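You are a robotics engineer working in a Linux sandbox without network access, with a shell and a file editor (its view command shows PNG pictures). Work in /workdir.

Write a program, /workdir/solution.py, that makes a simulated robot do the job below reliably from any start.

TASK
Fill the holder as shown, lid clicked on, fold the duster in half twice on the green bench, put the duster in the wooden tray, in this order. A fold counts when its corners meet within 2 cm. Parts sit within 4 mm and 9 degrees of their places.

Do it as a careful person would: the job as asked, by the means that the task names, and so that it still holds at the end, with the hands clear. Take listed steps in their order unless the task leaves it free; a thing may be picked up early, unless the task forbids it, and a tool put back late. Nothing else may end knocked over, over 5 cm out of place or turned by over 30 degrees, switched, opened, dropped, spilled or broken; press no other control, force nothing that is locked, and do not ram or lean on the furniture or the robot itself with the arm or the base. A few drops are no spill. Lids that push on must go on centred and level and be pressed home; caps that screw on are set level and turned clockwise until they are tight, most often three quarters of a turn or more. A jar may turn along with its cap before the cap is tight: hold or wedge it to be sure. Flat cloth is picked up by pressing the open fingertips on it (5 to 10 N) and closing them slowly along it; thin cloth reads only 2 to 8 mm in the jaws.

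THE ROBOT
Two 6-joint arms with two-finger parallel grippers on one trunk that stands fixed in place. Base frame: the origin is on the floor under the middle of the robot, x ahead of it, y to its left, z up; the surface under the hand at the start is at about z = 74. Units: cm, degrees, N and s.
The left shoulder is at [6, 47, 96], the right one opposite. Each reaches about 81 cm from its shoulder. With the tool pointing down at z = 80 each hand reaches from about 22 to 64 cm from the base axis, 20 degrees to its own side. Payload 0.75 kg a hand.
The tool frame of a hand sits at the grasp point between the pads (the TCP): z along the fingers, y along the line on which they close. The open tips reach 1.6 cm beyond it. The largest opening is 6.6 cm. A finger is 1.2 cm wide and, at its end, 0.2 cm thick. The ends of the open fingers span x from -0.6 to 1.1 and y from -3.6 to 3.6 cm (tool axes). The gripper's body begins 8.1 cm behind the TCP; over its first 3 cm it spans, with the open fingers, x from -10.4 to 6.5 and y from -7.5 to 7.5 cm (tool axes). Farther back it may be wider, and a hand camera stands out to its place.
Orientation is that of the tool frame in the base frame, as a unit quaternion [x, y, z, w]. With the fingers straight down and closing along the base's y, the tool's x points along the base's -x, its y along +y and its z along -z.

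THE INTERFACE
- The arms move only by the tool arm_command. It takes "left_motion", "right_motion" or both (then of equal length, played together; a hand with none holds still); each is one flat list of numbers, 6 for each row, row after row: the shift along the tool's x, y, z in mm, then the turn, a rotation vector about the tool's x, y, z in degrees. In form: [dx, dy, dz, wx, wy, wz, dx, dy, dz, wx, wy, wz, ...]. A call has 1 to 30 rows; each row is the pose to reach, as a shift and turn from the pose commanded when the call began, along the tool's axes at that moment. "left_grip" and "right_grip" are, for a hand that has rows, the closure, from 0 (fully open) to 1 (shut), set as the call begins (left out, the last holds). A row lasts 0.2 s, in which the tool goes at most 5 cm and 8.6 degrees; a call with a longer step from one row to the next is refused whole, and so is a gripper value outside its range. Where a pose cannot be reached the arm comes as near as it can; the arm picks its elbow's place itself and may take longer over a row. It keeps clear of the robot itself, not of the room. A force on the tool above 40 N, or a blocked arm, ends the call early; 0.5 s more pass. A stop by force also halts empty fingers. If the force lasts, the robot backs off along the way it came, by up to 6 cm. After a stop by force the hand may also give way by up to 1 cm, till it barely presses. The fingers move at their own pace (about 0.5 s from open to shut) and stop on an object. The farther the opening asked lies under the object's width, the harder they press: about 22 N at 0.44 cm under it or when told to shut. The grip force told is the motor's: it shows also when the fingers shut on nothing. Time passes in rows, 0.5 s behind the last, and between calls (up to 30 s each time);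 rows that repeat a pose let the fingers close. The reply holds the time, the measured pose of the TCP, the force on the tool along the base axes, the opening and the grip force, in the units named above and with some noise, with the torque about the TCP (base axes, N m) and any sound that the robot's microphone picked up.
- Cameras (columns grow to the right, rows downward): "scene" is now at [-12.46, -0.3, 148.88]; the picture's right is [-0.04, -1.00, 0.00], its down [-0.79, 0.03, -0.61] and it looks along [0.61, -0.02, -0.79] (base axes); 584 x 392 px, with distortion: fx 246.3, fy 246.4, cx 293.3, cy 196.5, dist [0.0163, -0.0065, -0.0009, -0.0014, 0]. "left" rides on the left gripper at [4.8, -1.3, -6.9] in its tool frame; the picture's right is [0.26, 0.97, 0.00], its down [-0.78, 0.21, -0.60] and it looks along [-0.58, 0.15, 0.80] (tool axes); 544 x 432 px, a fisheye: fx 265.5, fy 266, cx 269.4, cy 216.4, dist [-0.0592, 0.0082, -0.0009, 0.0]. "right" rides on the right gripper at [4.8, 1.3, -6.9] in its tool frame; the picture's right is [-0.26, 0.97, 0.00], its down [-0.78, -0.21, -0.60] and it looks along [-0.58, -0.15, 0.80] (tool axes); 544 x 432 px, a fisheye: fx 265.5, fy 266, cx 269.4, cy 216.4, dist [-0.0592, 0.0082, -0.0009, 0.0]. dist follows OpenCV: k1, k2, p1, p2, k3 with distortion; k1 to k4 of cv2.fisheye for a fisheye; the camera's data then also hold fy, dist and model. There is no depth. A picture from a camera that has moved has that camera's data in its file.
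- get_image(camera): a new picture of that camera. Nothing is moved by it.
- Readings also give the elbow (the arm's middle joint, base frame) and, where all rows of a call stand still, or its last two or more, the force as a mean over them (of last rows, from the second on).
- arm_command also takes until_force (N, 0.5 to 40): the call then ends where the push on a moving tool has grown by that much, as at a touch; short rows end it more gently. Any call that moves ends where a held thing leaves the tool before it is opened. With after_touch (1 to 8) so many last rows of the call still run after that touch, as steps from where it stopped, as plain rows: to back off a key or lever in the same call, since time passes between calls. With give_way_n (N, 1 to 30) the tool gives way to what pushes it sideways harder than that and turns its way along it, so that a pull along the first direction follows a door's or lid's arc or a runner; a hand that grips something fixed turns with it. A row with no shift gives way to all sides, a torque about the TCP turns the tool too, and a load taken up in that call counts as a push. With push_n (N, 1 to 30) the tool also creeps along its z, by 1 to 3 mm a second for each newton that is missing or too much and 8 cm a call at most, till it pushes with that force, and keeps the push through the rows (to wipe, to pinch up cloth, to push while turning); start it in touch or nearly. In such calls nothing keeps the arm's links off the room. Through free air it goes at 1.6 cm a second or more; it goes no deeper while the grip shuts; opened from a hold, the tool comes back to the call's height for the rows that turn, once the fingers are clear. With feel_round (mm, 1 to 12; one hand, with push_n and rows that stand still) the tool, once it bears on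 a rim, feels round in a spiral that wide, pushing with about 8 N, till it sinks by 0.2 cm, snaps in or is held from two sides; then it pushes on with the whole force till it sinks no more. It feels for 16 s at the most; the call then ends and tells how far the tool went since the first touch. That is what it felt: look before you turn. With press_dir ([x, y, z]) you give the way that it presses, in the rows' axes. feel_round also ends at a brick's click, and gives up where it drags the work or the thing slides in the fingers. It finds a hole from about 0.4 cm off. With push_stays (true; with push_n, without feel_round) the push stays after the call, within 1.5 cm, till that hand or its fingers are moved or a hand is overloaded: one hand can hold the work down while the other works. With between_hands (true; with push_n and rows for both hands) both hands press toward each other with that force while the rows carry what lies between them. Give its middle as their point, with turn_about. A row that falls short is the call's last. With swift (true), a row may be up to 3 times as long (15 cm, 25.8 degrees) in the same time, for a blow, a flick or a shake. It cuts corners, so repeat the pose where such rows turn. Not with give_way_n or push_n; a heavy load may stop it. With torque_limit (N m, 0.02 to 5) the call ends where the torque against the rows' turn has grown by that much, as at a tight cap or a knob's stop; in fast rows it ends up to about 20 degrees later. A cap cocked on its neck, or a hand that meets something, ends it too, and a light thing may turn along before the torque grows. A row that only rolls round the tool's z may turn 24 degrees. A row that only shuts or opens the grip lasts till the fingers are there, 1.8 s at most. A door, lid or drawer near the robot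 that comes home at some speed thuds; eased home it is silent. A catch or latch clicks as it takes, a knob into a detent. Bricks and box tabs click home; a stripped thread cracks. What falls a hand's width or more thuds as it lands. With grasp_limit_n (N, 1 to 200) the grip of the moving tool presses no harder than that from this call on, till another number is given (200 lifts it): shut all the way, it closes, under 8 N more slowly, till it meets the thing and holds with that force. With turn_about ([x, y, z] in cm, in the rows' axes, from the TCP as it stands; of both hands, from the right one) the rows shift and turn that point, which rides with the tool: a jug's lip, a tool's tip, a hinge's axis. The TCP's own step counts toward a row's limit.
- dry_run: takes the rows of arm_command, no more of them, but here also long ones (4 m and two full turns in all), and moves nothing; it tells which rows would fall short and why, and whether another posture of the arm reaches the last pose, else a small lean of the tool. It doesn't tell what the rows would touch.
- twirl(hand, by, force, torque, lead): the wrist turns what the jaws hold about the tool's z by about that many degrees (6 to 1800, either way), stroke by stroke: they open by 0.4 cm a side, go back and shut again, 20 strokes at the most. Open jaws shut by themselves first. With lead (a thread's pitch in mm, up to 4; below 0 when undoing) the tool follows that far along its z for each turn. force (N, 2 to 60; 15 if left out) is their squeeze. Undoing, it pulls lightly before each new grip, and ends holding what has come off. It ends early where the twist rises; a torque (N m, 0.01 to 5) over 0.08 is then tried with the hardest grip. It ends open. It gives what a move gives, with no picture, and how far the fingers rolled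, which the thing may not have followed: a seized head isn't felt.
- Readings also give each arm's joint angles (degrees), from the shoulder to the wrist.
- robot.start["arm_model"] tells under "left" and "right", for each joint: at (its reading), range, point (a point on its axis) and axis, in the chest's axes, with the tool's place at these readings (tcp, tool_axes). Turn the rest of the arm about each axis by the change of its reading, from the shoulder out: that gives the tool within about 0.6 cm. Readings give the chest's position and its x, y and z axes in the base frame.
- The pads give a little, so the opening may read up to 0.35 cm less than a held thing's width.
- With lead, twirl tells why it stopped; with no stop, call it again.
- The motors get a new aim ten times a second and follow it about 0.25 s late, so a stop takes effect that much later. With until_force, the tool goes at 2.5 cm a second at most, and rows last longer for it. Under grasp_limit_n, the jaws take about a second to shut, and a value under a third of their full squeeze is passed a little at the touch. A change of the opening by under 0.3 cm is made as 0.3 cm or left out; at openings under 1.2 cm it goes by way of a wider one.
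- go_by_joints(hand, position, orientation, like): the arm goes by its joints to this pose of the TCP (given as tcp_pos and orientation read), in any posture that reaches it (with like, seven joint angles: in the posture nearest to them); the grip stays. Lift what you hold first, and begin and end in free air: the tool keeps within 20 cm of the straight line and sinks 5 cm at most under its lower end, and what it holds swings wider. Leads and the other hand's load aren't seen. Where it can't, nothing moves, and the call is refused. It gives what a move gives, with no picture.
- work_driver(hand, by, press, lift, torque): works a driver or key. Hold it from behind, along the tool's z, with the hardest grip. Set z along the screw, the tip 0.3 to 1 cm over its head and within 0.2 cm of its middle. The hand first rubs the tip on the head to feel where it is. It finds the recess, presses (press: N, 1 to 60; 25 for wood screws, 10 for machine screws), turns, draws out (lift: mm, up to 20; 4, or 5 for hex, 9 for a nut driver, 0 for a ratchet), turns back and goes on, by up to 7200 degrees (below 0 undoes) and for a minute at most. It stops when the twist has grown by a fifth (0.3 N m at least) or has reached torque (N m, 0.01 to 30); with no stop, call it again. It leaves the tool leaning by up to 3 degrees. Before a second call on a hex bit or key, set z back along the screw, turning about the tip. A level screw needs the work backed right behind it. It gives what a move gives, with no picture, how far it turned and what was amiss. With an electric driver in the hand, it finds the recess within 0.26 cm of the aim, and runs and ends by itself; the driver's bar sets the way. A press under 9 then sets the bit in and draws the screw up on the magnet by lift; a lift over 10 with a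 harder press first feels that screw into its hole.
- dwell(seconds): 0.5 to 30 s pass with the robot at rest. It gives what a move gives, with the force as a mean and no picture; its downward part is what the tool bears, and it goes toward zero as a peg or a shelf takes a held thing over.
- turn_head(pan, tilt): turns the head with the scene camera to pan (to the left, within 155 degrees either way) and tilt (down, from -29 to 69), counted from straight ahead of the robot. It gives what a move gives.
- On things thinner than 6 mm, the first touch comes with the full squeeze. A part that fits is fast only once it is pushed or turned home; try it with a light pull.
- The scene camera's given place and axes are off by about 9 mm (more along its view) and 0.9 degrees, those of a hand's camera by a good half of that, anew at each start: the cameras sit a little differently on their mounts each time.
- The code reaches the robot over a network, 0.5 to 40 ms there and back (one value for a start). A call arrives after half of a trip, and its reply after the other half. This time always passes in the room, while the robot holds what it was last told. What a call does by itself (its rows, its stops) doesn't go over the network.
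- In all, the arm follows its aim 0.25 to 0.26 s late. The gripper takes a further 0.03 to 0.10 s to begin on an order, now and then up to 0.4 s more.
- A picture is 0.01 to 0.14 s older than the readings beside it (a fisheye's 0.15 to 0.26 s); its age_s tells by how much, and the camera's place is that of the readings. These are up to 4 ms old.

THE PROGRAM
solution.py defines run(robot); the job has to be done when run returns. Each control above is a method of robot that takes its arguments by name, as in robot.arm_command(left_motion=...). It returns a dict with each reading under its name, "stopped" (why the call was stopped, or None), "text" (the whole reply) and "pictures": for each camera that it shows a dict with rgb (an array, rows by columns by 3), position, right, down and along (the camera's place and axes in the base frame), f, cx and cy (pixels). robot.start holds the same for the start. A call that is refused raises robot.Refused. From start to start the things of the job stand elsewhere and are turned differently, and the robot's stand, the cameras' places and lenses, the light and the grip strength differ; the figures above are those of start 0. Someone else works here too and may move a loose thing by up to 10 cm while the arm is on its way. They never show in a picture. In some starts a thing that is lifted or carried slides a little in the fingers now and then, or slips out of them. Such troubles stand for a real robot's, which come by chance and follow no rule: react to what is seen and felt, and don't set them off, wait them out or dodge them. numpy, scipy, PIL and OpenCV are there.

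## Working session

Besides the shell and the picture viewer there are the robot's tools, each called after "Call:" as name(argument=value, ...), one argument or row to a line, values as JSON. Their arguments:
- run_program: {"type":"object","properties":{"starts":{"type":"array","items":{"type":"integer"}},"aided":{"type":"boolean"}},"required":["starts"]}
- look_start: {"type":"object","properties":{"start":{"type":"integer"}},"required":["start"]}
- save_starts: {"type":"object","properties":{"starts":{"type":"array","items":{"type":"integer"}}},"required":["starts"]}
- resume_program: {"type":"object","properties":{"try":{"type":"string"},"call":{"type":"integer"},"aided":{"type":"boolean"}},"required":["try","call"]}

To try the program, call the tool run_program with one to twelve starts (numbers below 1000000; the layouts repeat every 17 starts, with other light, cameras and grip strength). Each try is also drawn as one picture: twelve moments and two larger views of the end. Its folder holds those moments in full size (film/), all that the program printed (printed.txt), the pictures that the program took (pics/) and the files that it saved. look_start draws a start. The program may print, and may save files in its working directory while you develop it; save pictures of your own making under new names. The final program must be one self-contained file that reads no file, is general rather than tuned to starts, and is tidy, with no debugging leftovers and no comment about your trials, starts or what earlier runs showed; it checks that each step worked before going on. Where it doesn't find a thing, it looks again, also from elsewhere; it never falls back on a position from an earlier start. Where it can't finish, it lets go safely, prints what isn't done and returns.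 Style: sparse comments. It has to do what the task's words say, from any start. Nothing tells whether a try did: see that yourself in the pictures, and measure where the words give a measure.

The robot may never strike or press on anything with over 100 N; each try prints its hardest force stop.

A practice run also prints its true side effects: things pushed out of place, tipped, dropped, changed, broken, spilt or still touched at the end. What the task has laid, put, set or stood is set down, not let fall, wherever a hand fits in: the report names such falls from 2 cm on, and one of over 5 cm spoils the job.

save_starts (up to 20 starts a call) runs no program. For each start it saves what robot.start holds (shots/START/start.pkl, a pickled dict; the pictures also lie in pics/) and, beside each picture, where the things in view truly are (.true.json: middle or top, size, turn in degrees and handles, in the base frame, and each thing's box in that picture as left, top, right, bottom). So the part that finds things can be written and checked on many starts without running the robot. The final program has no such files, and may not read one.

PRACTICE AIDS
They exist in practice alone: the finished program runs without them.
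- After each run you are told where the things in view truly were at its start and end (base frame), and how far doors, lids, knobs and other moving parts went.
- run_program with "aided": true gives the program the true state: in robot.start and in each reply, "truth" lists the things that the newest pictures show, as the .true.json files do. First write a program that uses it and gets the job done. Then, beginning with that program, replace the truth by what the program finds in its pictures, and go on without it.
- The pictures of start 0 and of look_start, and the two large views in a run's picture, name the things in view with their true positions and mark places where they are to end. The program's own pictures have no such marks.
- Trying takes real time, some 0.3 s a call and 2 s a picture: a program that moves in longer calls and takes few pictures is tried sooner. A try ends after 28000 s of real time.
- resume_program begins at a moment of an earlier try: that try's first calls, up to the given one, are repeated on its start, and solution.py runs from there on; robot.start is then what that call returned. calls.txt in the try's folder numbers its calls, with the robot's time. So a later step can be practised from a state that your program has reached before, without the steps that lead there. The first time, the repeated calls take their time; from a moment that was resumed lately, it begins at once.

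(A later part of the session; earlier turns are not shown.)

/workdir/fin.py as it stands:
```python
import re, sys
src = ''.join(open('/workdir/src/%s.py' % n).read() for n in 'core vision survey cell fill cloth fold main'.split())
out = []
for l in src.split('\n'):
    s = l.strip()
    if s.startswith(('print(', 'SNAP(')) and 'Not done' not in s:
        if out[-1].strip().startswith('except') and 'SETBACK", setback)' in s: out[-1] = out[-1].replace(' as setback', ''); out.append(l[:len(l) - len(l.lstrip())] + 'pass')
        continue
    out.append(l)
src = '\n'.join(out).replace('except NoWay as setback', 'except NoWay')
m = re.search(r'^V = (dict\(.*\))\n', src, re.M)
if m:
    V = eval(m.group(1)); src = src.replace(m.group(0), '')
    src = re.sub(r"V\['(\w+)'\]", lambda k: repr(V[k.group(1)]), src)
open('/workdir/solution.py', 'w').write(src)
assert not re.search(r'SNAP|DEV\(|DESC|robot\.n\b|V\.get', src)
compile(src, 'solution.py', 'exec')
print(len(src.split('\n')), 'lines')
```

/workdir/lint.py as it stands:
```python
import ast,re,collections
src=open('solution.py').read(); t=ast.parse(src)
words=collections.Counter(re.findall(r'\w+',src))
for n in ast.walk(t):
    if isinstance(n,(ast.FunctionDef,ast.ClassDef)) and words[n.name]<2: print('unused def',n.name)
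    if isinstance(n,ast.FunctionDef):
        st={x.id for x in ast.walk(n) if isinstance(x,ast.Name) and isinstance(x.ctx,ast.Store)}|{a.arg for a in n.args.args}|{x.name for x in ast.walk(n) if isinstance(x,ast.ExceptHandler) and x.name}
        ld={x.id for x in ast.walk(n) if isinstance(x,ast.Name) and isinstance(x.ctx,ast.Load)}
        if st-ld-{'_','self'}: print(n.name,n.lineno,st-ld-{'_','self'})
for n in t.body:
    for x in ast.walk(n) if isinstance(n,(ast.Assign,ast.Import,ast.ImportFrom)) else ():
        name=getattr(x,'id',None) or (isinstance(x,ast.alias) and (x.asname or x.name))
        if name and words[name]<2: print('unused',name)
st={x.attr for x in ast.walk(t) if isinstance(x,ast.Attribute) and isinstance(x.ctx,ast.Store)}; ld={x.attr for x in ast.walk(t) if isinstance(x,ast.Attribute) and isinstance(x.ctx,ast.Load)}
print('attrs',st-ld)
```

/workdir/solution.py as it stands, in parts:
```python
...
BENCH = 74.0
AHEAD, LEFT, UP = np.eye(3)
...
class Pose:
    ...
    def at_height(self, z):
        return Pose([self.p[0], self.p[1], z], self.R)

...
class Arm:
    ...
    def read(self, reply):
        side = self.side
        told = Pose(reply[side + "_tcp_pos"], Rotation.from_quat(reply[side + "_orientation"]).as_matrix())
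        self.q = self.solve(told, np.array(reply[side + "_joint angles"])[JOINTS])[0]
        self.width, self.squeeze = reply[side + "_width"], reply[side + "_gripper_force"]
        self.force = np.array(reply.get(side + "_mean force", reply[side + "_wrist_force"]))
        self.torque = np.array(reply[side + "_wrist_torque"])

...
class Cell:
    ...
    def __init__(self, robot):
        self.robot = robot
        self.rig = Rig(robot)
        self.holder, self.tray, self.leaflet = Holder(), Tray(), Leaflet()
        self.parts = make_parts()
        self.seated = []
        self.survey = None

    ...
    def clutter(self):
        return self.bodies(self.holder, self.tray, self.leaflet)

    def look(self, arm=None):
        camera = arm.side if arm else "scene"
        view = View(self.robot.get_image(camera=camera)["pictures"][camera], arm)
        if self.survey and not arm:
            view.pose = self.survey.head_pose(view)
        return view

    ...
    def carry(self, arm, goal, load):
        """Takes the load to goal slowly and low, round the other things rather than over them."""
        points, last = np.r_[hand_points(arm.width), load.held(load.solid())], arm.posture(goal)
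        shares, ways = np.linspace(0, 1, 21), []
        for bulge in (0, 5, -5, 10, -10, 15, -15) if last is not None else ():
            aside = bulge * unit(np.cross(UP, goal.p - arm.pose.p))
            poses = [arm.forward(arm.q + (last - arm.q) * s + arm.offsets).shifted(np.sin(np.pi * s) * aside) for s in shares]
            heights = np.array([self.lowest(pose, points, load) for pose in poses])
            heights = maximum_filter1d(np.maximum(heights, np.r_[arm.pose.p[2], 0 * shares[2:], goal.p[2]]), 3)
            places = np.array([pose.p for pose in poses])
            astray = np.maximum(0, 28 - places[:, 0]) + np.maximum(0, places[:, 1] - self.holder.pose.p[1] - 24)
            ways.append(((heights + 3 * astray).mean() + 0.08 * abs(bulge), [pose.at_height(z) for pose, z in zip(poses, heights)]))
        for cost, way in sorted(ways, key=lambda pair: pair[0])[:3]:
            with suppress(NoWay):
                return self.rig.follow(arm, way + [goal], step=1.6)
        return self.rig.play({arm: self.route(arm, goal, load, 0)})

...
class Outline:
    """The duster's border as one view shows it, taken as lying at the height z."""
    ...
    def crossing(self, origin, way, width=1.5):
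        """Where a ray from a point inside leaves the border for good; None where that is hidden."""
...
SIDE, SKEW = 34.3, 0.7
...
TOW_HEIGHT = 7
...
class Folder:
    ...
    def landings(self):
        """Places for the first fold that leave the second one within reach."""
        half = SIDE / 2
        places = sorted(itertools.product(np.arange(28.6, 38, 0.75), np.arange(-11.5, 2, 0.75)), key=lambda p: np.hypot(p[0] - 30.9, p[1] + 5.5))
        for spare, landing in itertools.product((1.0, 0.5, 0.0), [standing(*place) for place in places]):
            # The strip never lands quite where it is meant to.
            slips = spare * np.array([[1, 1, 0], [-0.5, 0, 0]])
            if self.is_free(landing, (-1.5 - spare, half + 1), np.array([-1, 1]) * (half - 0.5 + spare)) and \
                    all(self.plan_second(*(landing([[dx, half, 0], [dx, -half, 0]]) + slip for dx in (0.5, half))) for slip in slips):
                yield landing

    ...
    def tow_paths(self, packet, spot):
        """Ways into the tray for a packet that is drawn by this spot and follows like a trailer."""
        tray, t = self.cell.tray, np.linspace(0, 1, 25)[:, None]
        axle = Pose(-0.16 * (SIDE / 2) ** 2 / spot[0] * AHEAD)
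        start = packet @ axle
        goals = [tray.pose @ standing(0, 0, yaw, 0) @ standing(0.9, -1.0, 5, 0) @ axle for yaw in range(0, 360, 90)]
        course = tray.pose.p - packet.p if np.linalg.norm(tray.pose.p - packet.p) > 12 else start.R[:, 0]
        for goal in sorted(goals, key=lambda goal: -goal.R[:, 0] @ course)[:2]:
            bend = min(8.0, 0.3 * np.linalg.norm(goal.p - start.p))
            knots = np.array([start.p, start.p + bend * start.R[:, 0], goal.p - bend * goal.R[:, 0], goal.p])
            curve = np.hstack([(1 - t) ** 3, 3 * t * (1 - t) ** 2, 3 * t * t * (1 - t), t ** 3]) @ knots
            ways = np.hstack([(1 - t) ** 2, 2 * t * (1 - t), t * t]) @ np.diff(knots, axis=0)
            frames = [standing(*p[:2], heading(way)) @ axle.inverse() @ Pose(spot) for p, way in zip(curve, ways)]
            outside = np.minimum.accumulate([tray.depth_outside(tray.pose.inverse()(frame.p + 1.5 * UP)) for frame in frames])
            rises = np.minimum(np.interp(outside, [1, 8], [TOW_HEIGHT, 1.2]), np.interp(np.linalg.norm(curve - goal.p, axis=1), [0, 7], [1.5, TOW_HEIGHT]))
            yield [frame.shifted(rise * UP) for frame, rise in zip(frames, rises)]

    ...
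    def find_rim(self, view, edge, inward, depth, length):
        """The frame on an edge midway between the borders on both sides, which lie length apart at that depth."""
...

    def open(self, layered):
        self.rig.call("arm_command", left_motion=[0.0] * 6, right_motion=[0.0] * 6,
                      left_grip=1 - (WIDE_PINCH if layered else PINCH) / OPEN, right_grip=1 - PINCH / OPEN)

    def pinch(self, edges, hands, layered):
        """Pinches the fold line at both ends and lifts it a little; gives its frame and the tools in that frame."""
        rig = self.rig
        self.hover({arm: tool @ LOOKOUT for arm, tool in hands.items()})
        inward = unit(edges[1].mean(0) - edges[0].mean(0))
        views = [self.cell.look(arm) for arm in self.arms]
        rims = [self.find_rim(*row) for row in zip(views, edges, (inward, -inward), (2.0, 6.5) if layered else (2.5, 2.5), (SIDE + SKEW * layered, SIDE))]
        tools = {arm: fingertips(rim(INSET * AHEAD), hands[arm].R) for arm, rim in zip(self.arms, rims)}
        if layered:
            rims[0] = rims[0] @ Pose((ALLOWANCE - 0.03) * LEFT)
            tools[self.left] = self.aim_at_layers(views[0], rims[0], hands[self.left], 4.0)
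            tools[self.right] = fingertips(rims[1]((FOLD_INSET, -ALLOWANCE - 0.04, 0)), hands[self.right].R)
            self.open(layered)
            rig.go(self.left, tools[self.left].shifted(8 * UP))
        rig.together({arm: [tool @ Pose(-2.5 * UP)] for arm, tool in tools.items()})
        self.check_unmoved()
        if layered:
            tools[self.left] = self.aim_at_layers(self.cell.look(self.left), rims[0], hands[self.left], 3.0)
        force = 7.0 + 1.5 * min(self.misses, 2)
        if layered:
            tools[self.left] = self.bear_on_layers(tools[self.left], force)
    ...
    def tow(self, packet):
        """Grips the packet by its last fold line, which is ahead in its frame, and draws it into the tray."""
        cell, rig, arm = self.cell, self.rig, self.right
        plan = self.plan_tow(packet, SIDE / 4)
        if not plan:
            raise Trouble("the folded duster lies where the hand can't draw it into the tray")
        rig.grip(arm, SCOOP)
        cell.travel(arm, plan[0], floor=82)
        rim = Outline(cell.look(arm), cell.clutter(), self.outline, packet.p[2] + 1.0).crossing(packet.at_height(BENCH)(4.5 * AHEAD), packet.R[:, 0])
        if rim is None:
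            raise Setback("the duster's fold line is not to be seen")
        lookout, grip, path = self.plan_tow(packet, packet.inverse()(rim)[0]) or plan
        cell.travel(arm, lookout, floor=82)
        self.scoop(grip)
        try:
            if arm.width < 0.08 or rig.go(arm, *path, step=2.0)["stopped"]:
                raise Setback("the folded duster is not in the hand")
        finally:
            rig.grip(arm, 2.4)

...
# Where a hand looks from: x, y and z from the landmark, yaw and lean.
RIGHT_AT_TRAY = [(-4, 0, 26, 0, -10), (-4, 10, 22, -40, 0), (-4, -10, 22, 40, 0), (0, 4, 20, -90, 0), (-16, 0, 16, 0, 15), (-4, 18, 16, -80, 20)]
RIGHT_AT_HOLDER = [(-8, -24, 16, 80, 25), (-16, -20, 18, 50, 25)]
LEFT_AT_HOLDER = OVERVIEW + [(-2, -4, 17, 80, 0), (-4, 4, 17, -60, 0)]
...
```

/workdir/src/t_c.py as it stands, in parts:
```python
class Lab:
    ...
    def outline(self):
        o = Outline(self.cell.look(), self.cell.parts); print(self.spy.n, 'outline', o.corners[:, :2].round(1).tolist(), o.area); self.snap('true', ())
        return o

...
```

```bash
cd /workdir; grep -n "doubt\|\.seated" src/{core,vision,survey,cell,fill,cloth,fold,main}.py; sed -n 680,703p solution.py; grep -n "def contour" src/vision.py; python - <<'E'
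def sub(f,*pairs):
    s=open('src/%s.py'%f).read()
    for a,b in pairs:
        assert a in s,(f,a); s=s.replace(a,b)
    open('src/%s.py'%f,'w').write(s)
sub('cell',("        self.seated = []\n",""),("for cost, way in sorted(ways","for _, way in sorted(ways"))
sub('fold',("def open(self, layered)","def spread(self, layered)"),("self.open(layered)","self.spread(layered)"),
 ("""        places = sorted(itertools.product(np.arange(28.6, 38, 0.75), np.arange(-11.5, 2, 0.75)), key=lambda p: np.hypot(p[0] - 30.9, p[1] + 5.5))
""","""        places = itertools.product(np.arange(28.6, 38, 0.75), np.arange(-11.5, 2, 0.75))
        places = sorted(places, key=lambda p: np.hypot(p[0] - 30.9, p[1] + 5.5))
"""),
 ("""            rises = np.minimum(np.interp(outside, [1, 8], [TOW_HEIGHT, 1.2]), np.interp(np.linalg.norm(curve - goal.p, axis=1), [0, 7], [1.5, TOW_HEIGHT]))
""","""            to_go = np.linalg.norm(curve - goal.p, axis=1)
            rises = np.minimum(np.interp(outside, [1, 8], [TOW_HEIGHT, 1.2]), np.interp(to_go, [0, 7], [1.5, TOW_HEIGHT]))
"""),
 ("""        rims = [self.find_rim(*row) for row in zip(views, edges, (inward, -inward), (2.0, 6.5) if layered else (2.5, 2.5), (SIDE + SKEW * layered, SIDE))]
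""","""        depths, lengths = ((2.0, 6.5), (SIDE + SKEW, SIDE)) if layered else ((2.5, 2.5), (SIDE, SIDE))
        rims = [self.find_rim(*row) for row in zip(views, edges, (inward, -inward), depths, lengths)]
"""),
 ("""        rim = Outline(cell.look(arm), cell.clutter(), self.outline, packet.p[2] + 1.0).crossing(packet.at_height(BENCH)(4.5 * AHEAD), packet.R[:, 0])
""","""        outline = Outline(cell.look(arm), cell.clutter(), self.outline, BENCH + 1.0)
        rim = outline.crossing(packet(4.5 * AHEAD), packet.R[:, 0])
"""))
sub('main',("(-16, 0, 16, 0, 15), (-4, 18","(-16, 0, 16, 0, 15),\n                 (-4, 18"))
s=open('fin.py').read()
s=s.replace(""".replace('except NoWay as setback', 'except NoWay')""",""".replace('except NoWay as setback', 'except NoWay').replace('except Setback as setback', 'except Setback')""")
open('fin.py','w').write(s)
E
```

```text
src/vision.py:543:        self.doubt = np.sqrt(np.diag(np.linalg.inv(self.information + stiffness)))
src/cell.py:48:        self.seated = []
src/fill.py:115:        """Finds the loose parts in the views, and in more from further out if one is in doubt."""
                a, b = (np.array([x, side * (y + width / 2), z]) for x, y, z in (a, b))
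                n = int(5 * np.linalg.norm(b - a))
                points = a + np.outer((np.arange(n) + 1) / (n + 1), b - a)
                self.add_edge(points, unit(b - a), np.multiply(inward, (1, side, 1)), UP, "black grey")
        self.edges = np.vstack(self.edge_rows)

    def contour(self, eye):
        return self.edges


def make_parts():
    return [
        Turned("tin", [(0, 0, "steel"), (2.6, 0, None), (2.6, 1.27, "red beech"), (2.6, 2.9, None), (2.6, 4.05, None),
                       (2.35, 4.2, "wax"), (0, 4.2, None)]),
        Turned("lid", [(0, -0.05, "red walnut"), (2.85, -0.05, "red"), (2.85, 1.04, None), (2.75, 1.2, "red walnut"), (0, 1.2, None)]),
        Turned("bottle", [(1.8, 0.15, "umber black amber"), (1.8, 1.95, "cream"), (1.8, 5.22, "amber"),
                          (1.8, 6.0, "amber"), (0.85, 7.5, None), (1.02, 7.8, "black"), (1.02, 9.35, None),
                          (1.0, 9.4, "grey black"), (0, 9.4, None)]),
        Turned("brush", [(1.38, 0.2, "beech umber"), (1.4, 2.35, "beech umber"), (0.84, 5.05, "beech umber"),
                         (1.11, 6.58, None), (1.11, 8.22, "cream straw"), (1.39, 11.2, "cream"), (0, 11.2, None)]),
        Stick("dark stick", "umber walnut russet"),
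        Stick("pale stick", "straw cream"),
    ]

186:    def contour(self, eye):
253:    def contour(self, eye):
284:    def contour(self, eye):
385:    def contour(self, eye):
```

```bash
cd /workdir; sed -n 528,545p src/vision.py; sed -i '/self.doubt = np.sqrt/d' src/vision.py; python fin.py; python lint.py; python -c "
import solution"; cp solution.py final_163.py
```

```text
        for reach in zoom * np.array(reaches):
            matches = [match_edges(body, pose, view, reach, others) for view in views]
            for _ in range(4):
                J, misses, weights = self.equations(pose, pivot, views, matches)
                scale = max(0.5, reach / 4)
                weights = weights / (1 + (misses / scale) ** 2) / (2.5 * scale) ** 2
                self.information = J.T @ (J * weights[:, None])
                strayed = np.r_[pose(pivot) - guess(pivot), turn_of(pose.R @ guess.R.T)]
                x = -np.linalg.solve(self.information + stiffness, J.T @ (weights * misses) + stiffness @ strayed)
                R = turn(x[3:]) @ pose.R
                pose = Pose(pose(pivot) + x[:3] - R @ pivot, R)
        self.pose = pose
        self.expected = sum(match[4] for match in matches)
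        self.support = (np.abs(misses) < zoom).sum() / max(self.expected, 25)
        self.merit = (1 / (1 + (2 * misses / zoom) ** 2)).sum() / max(self.expected, 25)
        self.doubt = np.sqrt(np.diag(np.linalg.inv(self.information + stiffness)))

    @staticmethod
2184 lines
unused def __matmul__
unused def __call__
contour 686 {'eye'}
attrs set()
```

Call:
run_program(
  starts=[80,81,82,83,84,85,86,87,88,89],
)

```text
start 80: the program ran to its end; ended at 662 s after 312 calls; force stops 0; side effects: none; picture: runs/163_start80/film.png
truly, at the start (base frame, cm): polish tin middle [27.4, 36.7, 76.1], turned -134.0 degrees; lemon oil bottle middle [26.7, 26.8, 78.7], turned 75.0 degrees; round wax brush middle [38.6, 44.1, 79.6], turned 120.0 degrees; pale filler stick middle [32.4, 51.0, 77.1], turned -79.0 degrees; dark filler stick middle [37.2, 35.7, 77.1], turned 15.0 degrees; red lid middle [31.7, 19.6, 74.6], turned 16.0 degrees; duster middle [40.2, -0.9, 74.0], its own corners [[23.2, 17.5, 74.1], [22.2, -16.9, 74.1], [56.4, -18.5, 74.1], [57.2, 15.8, 74.1]], 100% lying open; green bench top [60.0, -3.0, 74.0], turned -90.0 degrees; wooden tray top [51.3, -44.4, 74.5], turned -96.0 degrees
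truly, at the end (base frame, cm): polish tin middle [50.1, 38.5, 77.1], turned -84.0 degrees; lemon oil bottle middle [50.1, 31.8, 79.7], turned 124.0 degrees; round wax brush middle [50.0, 26.4, 80.6], turned 169.0 degrees; pale filler stick middle [48.0, 21.6, 78.1], turned 0.0 degrees; dark filler stick middle [52.1, 21.6, 78.1], turned 89.0 degrees; red lid middle [50.1, 38.5, 78.8], turned 36.0 degrees; duster middle [49.8, -43.4, 74.8], its own corners [[59.1, -35.3, 74.6], [56.5, -35.7, 74.9], [56.5, -34.3, 74.6], [58.9, -35.9, 74.7]], 28% lying open; green bench top [60.0, -3.0, 74.0], turned -90.0 degrees; wooden tray top [51.3, -44.4, 74.5], turned -96.0 degrees; wooden tray middle [51.3, -44.4, 75.5], turned -96.0 degrees

start 81: the program ran to its end; ended at 632 s after 316 calls; force stops 0; side effects: none; picture: runs/163_start81/film.png
truly, at the start (base frame, cm): polish tin middle [45.0, 33.1, 76.1], turned -153.0 degrees; lemon oil bottle middle [44.9, 61.2, 78.7], turned 135.0 degrees; round wax brush middle [48.6, 40.9, 79.6], turned -35.0 degrees; pale filler stick middle [49.1, 54.9, 77.1], turned -142.0 degrees; dark filler stick middle [36.3, 27.8, 77.1], turned -67.0 degrees; red lid middle [33.7, 49.2, 74.6], turned 39.0 degrees; duster middle [43.5, 4.9, 74.0], its own corners [[26.9, 23.7, 74.1], [25.1, -10.6, 74.1], [59.2, -13.1, 74.1], [61.0, 21.2, 74.1]], 100% lying open; green bench top [65.0, 7.0, 74.0], turned -90.0 degrees; wooden tray top [48.5, -33.5, 74.5], turned -78.0 degrees
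truly, at the end (base frame, cm): polish tin middle [55.1, 48.5, 77.1], turned -102.0 degrees; lemon oil bottle middle [55.0, 41.8, 79.7], turned 145.0 degrees; round wax brush middle [55.0, 36.5, 80.6], turned 15.0 degrees; pale filler stick middle [53.0, 31.6, 78.1], turned -90.0 degrees; dark filler stick middle [57.1, 31.6, 78.1], turned 0.0 degrees; red lid middle [55.1, 48.5, 78.8], turned 90.0 degrees; duster middle [48.5, -33.7, 74.9], its own corners [[55.2, -24.1, 74.6], [55.0, -25.3, 74.9], [54.9, -23.9, 74.8], [54.5, -24.0, 74.7]], 26% lying open; green bench top [65.0, 7.0, 74.0], turned -90.0 degrees; wooden tray top [48.5, -33.5, 74.5], turned -78.0 degrees; wooden tray middle [48.5, -33.5, 75.5], turned -78.0 degrees

start 82: the program ran to its end; ended at 691 s after 346 calls; force stops 0; side effects: none; picture: runs/163_start82/film.png
truly, at the start (base frame, cm): polish tin middle [42.9, 17.9, 76.1], turned -173.0 degrees; lemon oil bottle middle [39.8, 43.7, 78.7], turned 147.0 degrees; round wax brush middle [44.9, 34.7, 79.6], turned -68.0 degrees; pale filler stick middle [45.1, 24.0, 77.1], turned -115.0 degrees; dark filler stick middle [28.2, 32.3, 77.1], turned -125.0 degrees; red lid middle [37.4, 34.0, 74.6], turned -174.0 degrees; duster middle [47.0, -3.1, 74.0], its own corners [[29.6, 14.9, 74.1], [29.4, -19.5, 74.1], [63.6, -20.3, 74.1], [63.7, 14.0, 74.1]], 100% lying open; green bench top [65.0, -3.0, 74.0], turned -90.0 degrees; wooden tray top [44.2, -36.3, 74.5], turned -78.0 degrees
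truly, at the end (base frame, cm): polish tin middle [55.0, 38.7, 77.1], turned -125.0 degrees; lemon oil bottle middle [54.9, 31.9, 79.7], turned -164.0 degrees; round wax brush middle [55.0, 26.4, 80.6], turned -19.0 degrees; pale filler stick middle [53.0, 21.6, 78.1], turned -89.0 degrees; dark filler stick middle [57.1, 21.6, 78.1], turned -90.0 degrees; red lid middle [55.0, 38.7, 79.0], turned -135.0 degrees; duster middle [42.1, -35.8, 74.9], its own corners [[47.5, -25.9, 74.6], [48.2, -26.8, 74.9], [47.2, -24.8, 74.8], [46.2, -25.5, 74.6]], 28% lying open; green bench top [65.0, -3.0, 74.0], turned -90.0 degrees; wooden tray top [44.2, -36.3, 74.5], turned -78.0 degrees; wooden tray middle [44.2, -36.3, 75.5], turned -78.0 degrees

start 83: the program ran to its end; ended at 693 s after 333 calls; force stops 0; side effects: none; picture: runs/163_start83/film.png
truly, at the start (base frame, cm): polish tin middle [50.6, 19.8, 76.1], turned -44.0 degrees; lemon oil bottle middle [49.5, 37.3, 78.7], turned -25.0 degrees; round wax brush middle [45.6, 43.9, 79.6], turned 40.0 degrees; pale filler stick middle [42.0, 25.2, 77.1], turned -129.0 degrees; dark filler stick middle [47.6, 12.2, 77.1], turned -66.0 degrees; red lid middle [37.2, 17.6, 74.6], turned 103.0 degrees; duster middle [49.2, -9.6, 74.1], its own corners [[32.3, 8.8, 74.1], [31.2, -25.4, 74.1], [64.7, -26.2, 76.4], [66.3, 7.0, 74.1]], 100% lying open; green bench top [70.0, -8.0, 74.0], turned -90.0 degrees; wooden tray top [56.8, -42.1, 74.5], turned -72.0 degrees
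truly, at the end (base frame, cm): polish tin middle [60.1, 33.5, 77.1], turned 5.0 degrees; lemon oil bottle middle [60.1, 26.8, 79.7], turned -14.0 degrees; round wax brush middle [60.1, 21.3, 80.6], turned 41.0 degrees; pale filler stick middle [57.9, 16.6, 78.1], turned -178.0 degrees; dark filler stick middle [62.2, 16.6, 78.1], turned -90.0 degrees; red lid middle [60.1, 33.5, 78.8], turned 153.0 degrees; duster middle [54.6, -43.0, 74.9], its own corners [[58.9, -32.3, 74.6], [58.4, -32.6, 74.9], [58.1, -31.8, 74.8], [58.2, -32.3, 74.7]], 27% lying open; green bench top [70.0, -8.0, 74.0], turned -90.0 degrees; wooden tray top [56.8, -42.1, 74.5], turned -72.0 degrees; wooden tray middle [56.8, -42.1, 75.5], turned -72.0 degrees

start 84: the program ran to its end; ended at 697 s after 329 calls; force stops 0; side effects: none; picture: runs/163_start84/film.png
truly, at the start (base frame, cm): polish tin middle [29.5, 44.4, 76.1], turned -161.0 degrees; lemon oil bottle middle [31.5, 35.6, 78.7], turned 123.0 degrees; round wax brush middle [39.4, 25.9, 79.6], turned -45.0 degrees; pale filler stick middle [62.4, 42.0, 77.1], turned -164.0 degrees; dark filler stick middle [51.9, 11.2, 77.1], turned -22.0 degrees; red lid middle [40.8, 16.4, 74.6], turned -148.0 degrees; duster middle [47.0, -8.1, 74.0], its own corners [[29.6, 9.9, 74.1], [29.4, -24.5, 74.1], [63.6, -25.3, 74.1], [63.7, 9.0, 74.1]], 100% lying open; green bench top [65.0, -8.0, 74.0], turned -90.0 degrees; wooden tray top [50.7, -43.2, 74.5], turned -99.0 degrees; wooden tray middle [50.7, -43.2, 75.5], turned -99.0 degrees
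truly, at the end (base frame, cm): polish tin middle [55.1, 33.7, 77.1], turned -117.0 degrees; lemon oil bottle middle [55.1, 26.8, 79.7], turned 173.0 degrees; round wax brush middle [55.1, 21.3, 80.6], turned 5.0 degrees; pale filler stick middle [53.0, 16.5, 78.1], turned -90.0 degrees; dark filler stick middle [57.0, 16.6, 78.1], turned 1.0 degrees; red lid middle [55.1, 33.7, 78.8], turned -96.0 degrees; duster middle [50.9, -43.2, 75.2], its own corners [[59.5, -35.7, 74.6], [58.8, -36.5, 74.9], [59.3, -35.7, 74.8], [59.1, -35.7, 74.7]], 26% lying open; green bench top [65.0, -8.0, 74.0], turned -90.0 degrees; wooden tray top [50.7, -43.2, 74.5], turned -99.0 degrees; wooden tray middle [50.7, -43.2, 75.5], turned -99.0 degrees

start 85: the program ran to its end; ended at 688 s after 348 calls; force stops 0; side effects: none; picture: runs/163_start85/film.png
truly, at the start (base frame, cm): polish tin middle [42.6, 28.0, 76.1], turned -127.0 degrees; lemon oil bottle middle [49.0, 45.1, 78.7], turned 162.0 degrees; round wax brush middle [49.6, 22.2, 79.6], turned -173.0 degrees; pale filler stick middle [43.6, 42.2, 77.1], turned 76.0 degrees; dark filler stick middle [29.1, 27.3, 77.1], turned -91.0 degrees; red lid middle [39.0, 18.1, 74.6], turned 103.0 degrees; duster middle [49.1, -3.8, 74.0], its own corners [[31.6, 14.1, 74.1], [31.5, -20.2, 74.1], [65.7, -21.0, 74.1], [65.8, 13.4, 74.1]], 100% lying open; green bench top [65.0, -3.0, 74.0], turned -90.0 degrees; wooden tray top [45.5, -36.4, 74.5], turned -105.0 degrees
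truly, at the end (base frame, cm): polish tin middle [55.1, 38.6, 77.1], turned -57.0 degrees; lemon oil bottle middle [55.0, 31.8, 79.7], turned -148.0 degrees; round wax brush middle [54.9, 26.4, 80.6], turned -123.0 degrees; pale filler stick middle [53.0, 21.7, 78.1], turned 90.0 degrees; dark filler stick middle [57.1, 21.6, 78.1], turned 0.0 degrees; red lid middle [55.1, 38.6, 78.8], turned 143.0 degrees; duster middle [45.2, -36.4, 75.1], its own corners [[54.7, -29.9, 74.6], [54.3, -31.4, 74.9], [54.4, -29.8, 74.8], [53.8, -29.6, 74.7]], 25% lying open; green bench top [65.0, -3.0, 74.0], turned -90.0 degrees; wooden tray top [45.5, -36.4, 74.5], turned -105.0 degrees; wooden tray middle [45.5, -36.4, 75.5], turned -105.0 degrees

start 86: the program ran to its end; ended at 673 s after 337 calls; force stops 0; side effects: none; picture: runs/163_start86/film.png
truly, at the start (base frame, cm): polish tin middle [43.2, 41.5, 76.1], turned 173.0 degrees; lemon oil bottle middle [53.6, 24.0, 78.7], turned 21.0 degrees; round wax brush middle [43.6, 18.5, 79.6], turned 106.0 degrees; pale filler stick middle [43.3, 31.1, 77.1], turned -120.0 degrees; dark filler stick middle [36.4, 28.2, 77.1], turned -25.0 degrees; red lid middle [35.8, 20.1, 74.6], turned -146.0 degrees; duster middle [55.4, -4.8, 74.0], its own corners [[37.5, 12.7, 74.1], [38.3, -21.7, 74.1], [72.4, -21.5, 74.1], [71.6, 12.8, 74.1]], 100% lying open; green bench top [70.0, -8.0, 74.0], turned -90.0 degrees; wooden tray top [57.9, -45.8, 74.5], turned -88.0 degrees
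truly, at the end (base frame, cm): polish tin middle [60.0, 33.7, 77.1], turned -137.0 degrees; lemon oil bottle middle [59.9, 26.9, 79.7], turned 70.0 degrees; round wax brush middle [60.1, 21.5, 80.6], turned 105.0 degrees; pale filler stick middle [57.9, 16.6, 78.1], turned 180.0 degrees; dark filler stick middle [62.0, 16.7, 78.1], turned -90.0 degrees; red lid middle [60.1, 33.7, 79.0], turned -85.0 degrees; duster middle [56.7, -45.1, 75.2], its own corners [[64.2, -36.1, 74.6], [62.5, -36.6, 74.9], [62.2, -35.6, 74.7], [62.1, -35.7, 74.6]], 26% lying open; green bench top [70.0, -8.0, 74.0], turned -90.0 degrees; wooden tray top [57.9, -45.8, 74.5], turned -88.0 degrees; wooden tray middle [57.9, -45.8, 75.5], turned -88.0 degrees

start 87: the program ran to its end; ended at 713 s after 352 calls; force stops 0; side effects: none; picture: runs/163_start87/film.png
truly, at the start (base frame, cm): polish tin middle [53.2, 21.0, 76.1], turned 99.0 degrees; lemon oil bottle middle [38.3, 22.6, 78.7], turned 89.0 degrees; round wax brush middle [40.6, 45.1, 79.6], turned -74.0 degrees; pale filler stick middle [47.9, 21.5, 77.1], turned 169.0 degrees; dark filler stick middle [48.9, 38.5, 77.1], turned 12.0 degrees; red lid middle [37.9, 31.0, 74.6], turned 60.0 degrees; duster middle [56.7, -9.5, 74.0], its own corners [[38.9, 8.1, 74.1], [39.5, -26.3, 74.1], [73.6, -26.3, 74.1], [73.1, 8.0, 74.1]], 100% lying open; green bench top [70.0, -8.0, 74.0], turned -90.0 degrees; wooden tray top [47.2, -46.2, 74.5], turned -80.0 degrees
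truly, at the end (base frame, cm): polish tin middle [60.0, 33.5, 77.1], turned -177.0 degrees; lemon oil bottle middle [60.0, 26.8, 79.7], turned 139.0 degrees; round wax brush middle [60.1, 21.5, 80.6], turned -73.0 degrees; pale filler stick middle [57.8, 16.7, 78.1], turned 90.0 degrees; dark filler stick middle [62.1, 16.6, 78.1], turned 0.0 degrees; red lid middle [60.0, 33.5, 78.8], turned 115.0 degrees; duster middle [45.2, -44.6, 74.9], its own corners [[50.8, -34.4, 74.6], [51.4, -35.9, 74.9], [50.3, -33.7, 74.8], [49.1, -34.2, 74.7]], 28% lying open; green bench top [70.0, -8.0, 74.0], turned -90.0 degrees; wooden tray top [47.3, -46.2, 74.5], turned -80.0 degrees; wooden tray middle [47.3, -46.2, 75.5], turned -80.0 degrees

start 88: the program did not end by itself; ended at 341 s after 138 calls; force stops 0; side effects: none; picture: runs/163_start88/film.png
truly, at the start (base frame, cm): polish tin middle [36.4, 29.0, 76.1], turned -5.0 degrees; lemon oil bottle middle [26.7, 48.6, 78.7], turned 24.0 degrees; round wax brush middle [24.7, 40.5, 79.6], turned -137.0 degrees; pale filler stick middle [30.2, 33.5, 77.1], turned -83.0 degrees; dark filler stick middle [39.6, 57.8, 77.1], turned -53.0 degrees; red lid middle [27.3, 26.4, 74.6], turned 106.0 degrees; duster middle [39.9, 1.3, 74.0], its own corners [[20.8, 17.4, 74.1], [24.1, -16.8, 74.1], [58.1, -14.1, 74.1], [54.8, 20.0, 74.1]], 100% lying open; green bench top [60.0, 2.0, 74.0], turned -90.0 degrees; wooden tray top [47.4, -35.8, 74.5], turned -75.0 degrees; wooden tray middle [47.4, -35.8, 75.5], turned -75.0 degrees; leaflet middle [80.9, 36.9, 87.3], turned -83.0 degrees
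truly, at the end (base frame, cm): polish tin middle [42.4, 56.8, 76.1], turned 96.0 degrees; lemon oil bottle middle [26.7, 48.6, 78.7], turned 24.0 degrees; round wax brush middle [24.7, 40.5, 79.6], turned -137.0 degrees; pale filler stick middle [30.2, 33.5, 77.1], turned -83.0 degrees; dark filler stick middle [39.2, 58.4, 77.1], turned -45.0 degrees; red lid middle [27.3, 26.4, 74.6], turned 106.0 degrees; duster middle [39.9, 1.3, 74.0], its own corners [[20.8, 17.4, 74.1], [24.1, -16.8, 74.1], [58.1, -14.1, 74.1], [54.8, 20.0, 74.1]], 100% lying open; green bench top [60.0, 2.0, 74.0], turned -90.0 degrees; wooden tray top [47.4, -35.8, 74.5], turned -75.0 degrees; wooden tray middle [47.4, -35.8, 75.5], turned -75.0 degrees; leaflet middle [80.9, 36.9, 87.3], turned -83.0 degrees

start 89: the program ran to its end; ended at 1001 s after 451 calls; force stops 0; side effects: none; picture: runs/163_start89/film.png
truly, at the start (base frame, cm): polish tin middle [45.1, 20.2, 76.1], turned 174.0 degrees; lemon oil bottle middle [28.3, 36.7, 78.7], turned 114.0 degrees; round wax brush middle [55.0, 48.4, 79.6], turned 48.0 degrees; pale filler stick middle [42.3, 38.7, 77.1], turned -110.0 degrees; dark filler stick middle [47.3, 27.7, 77.1], turned 65.0 degrees; red lid middle [36.2, 23.6, 74.6], turned 104.0 degrees; duster middle [43.7, -6.0, 74.0], its own corners [[26.7, 12.4, 74.1], [25.7, -22.0, 74.1], [59.9, -23.6, 74.1], [60.7, 10.7, 74.1]], 100% lying open; green bench top [65.0, -3.0, 74.0], turned -90.0 degrees; wooden tray top [55.1, -39.1, 74.5], turned -94.0 degrees
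truly, at the end (base frame, cm): polish tin middle [55.1, 38.5, 77.1], turned -144.0 degrees; lemon oil bottle middle [55.1, 31.8, 79.7], turned -156.0 degrees; round wax brush middle [54.9, 26.5, 80.6], turned 98.0 degrees; pale filler stick middle [53.0, 21.6, 78.1], turned -91.0 degrees; dark filler stick middle [57.2, 21.6, 78.1], turned 90.0 degrees; red lid middle [55.1, 38.5, 78.8], turned 152.0 degrees; duster middle [56.1, -39.6, 74.8], its own corners [[66.8, -34.3, 74.6], [65.6, -34.7, 74.9], [66.0, -33.8, 74.8], [66.0, -33.7, 74.7]], 27% lying open; green bench top [65.0, -3.0, 74.0], turned -90.0 degrees; wooden tray top [55.1, -39.1, 74.5], turned -94.0 degrees; wooden tray middle [55.1, -39.1, 75.5], turned -94.0 degrees
```

```bash
cd /workdir; cat runs/163_start88/printed.txt | tail -40; tail -30 runs/163_start88/calls.txt | cut -c1-250; ls runs/163_start88 runs/163_start88/pics | head -80
```

```text
109 268.5 s get_image
110 271.5 s arm_command
111 272.8 s arm_command
112 274.1 s arm_command
113 274.1 s get_image
114 275.6 s arm_command
115 277.0 s arm_command
116 278.5 s arm_command
117 278.5 s get_image
118 280.9 s arm_command
119 287.2 s arm_command
120 290.7 s arm_command
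121 296.7 s arm_command
122 302.8 s arm_command
123 305.3 s arm_command
124 308.8 s arm_command
125 309.9 s arm_command
126 311.6 s arm_command
127 315.6 s arm_command
128 315.6 s get_image
129 318.2 s arm_command
130 318.3 s get_image
131 321.3 s arm_command
132 321.3 s get_image
133 324.2 s arm_command
134 324.2 s get_image
135 332.3 s arm_command
136 335.9 s arm_command
137 335.9 s get_image
138 340.8 s arm_command
runs/163_start88:
calls.txt
film
film.png
pics
printed.txt
solution.py

runs/163_start88/pics:
000_left.json
000_left.png
000_right.json
000_right.png
000_scene.json
000_scene.png
005_scene.json
005_scene.png
008_right.json
008_right.png
010_right.json
010_right.png
013_right.json
013_right.png
016_right.json
016_right.png
018_right.json
018_right.png
021_right.json
021_right.png
025_right.json
025_right.png
028_right.json
028_right.png
033_left.json
033_left.png
036_left.json
036_left.png
038_left.json
038_left.png
041_left.json
041_left.png
043_left.json
043_left.png
046_left.json
046_left.png
049_left.json
049_left.png
053_left.json
053_left.png
060_left.json
060_left.png
064_left.json
064_left.png
068_left.json
068_left.png
082_left.json
082_left.png
084_left.json
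084_left.png
086_left.json
086_left.png
088_left.json
088_left.png
092_left.json
092_left.png
095_left.json
095_left.png
101_left.json
101_left.png
106_left.json
106_left.png
119_left.json
119_left.png
121_left.json
121_left.png
124_left.json
124_left.png
126_left.json
126_left.png
130_left.json
```

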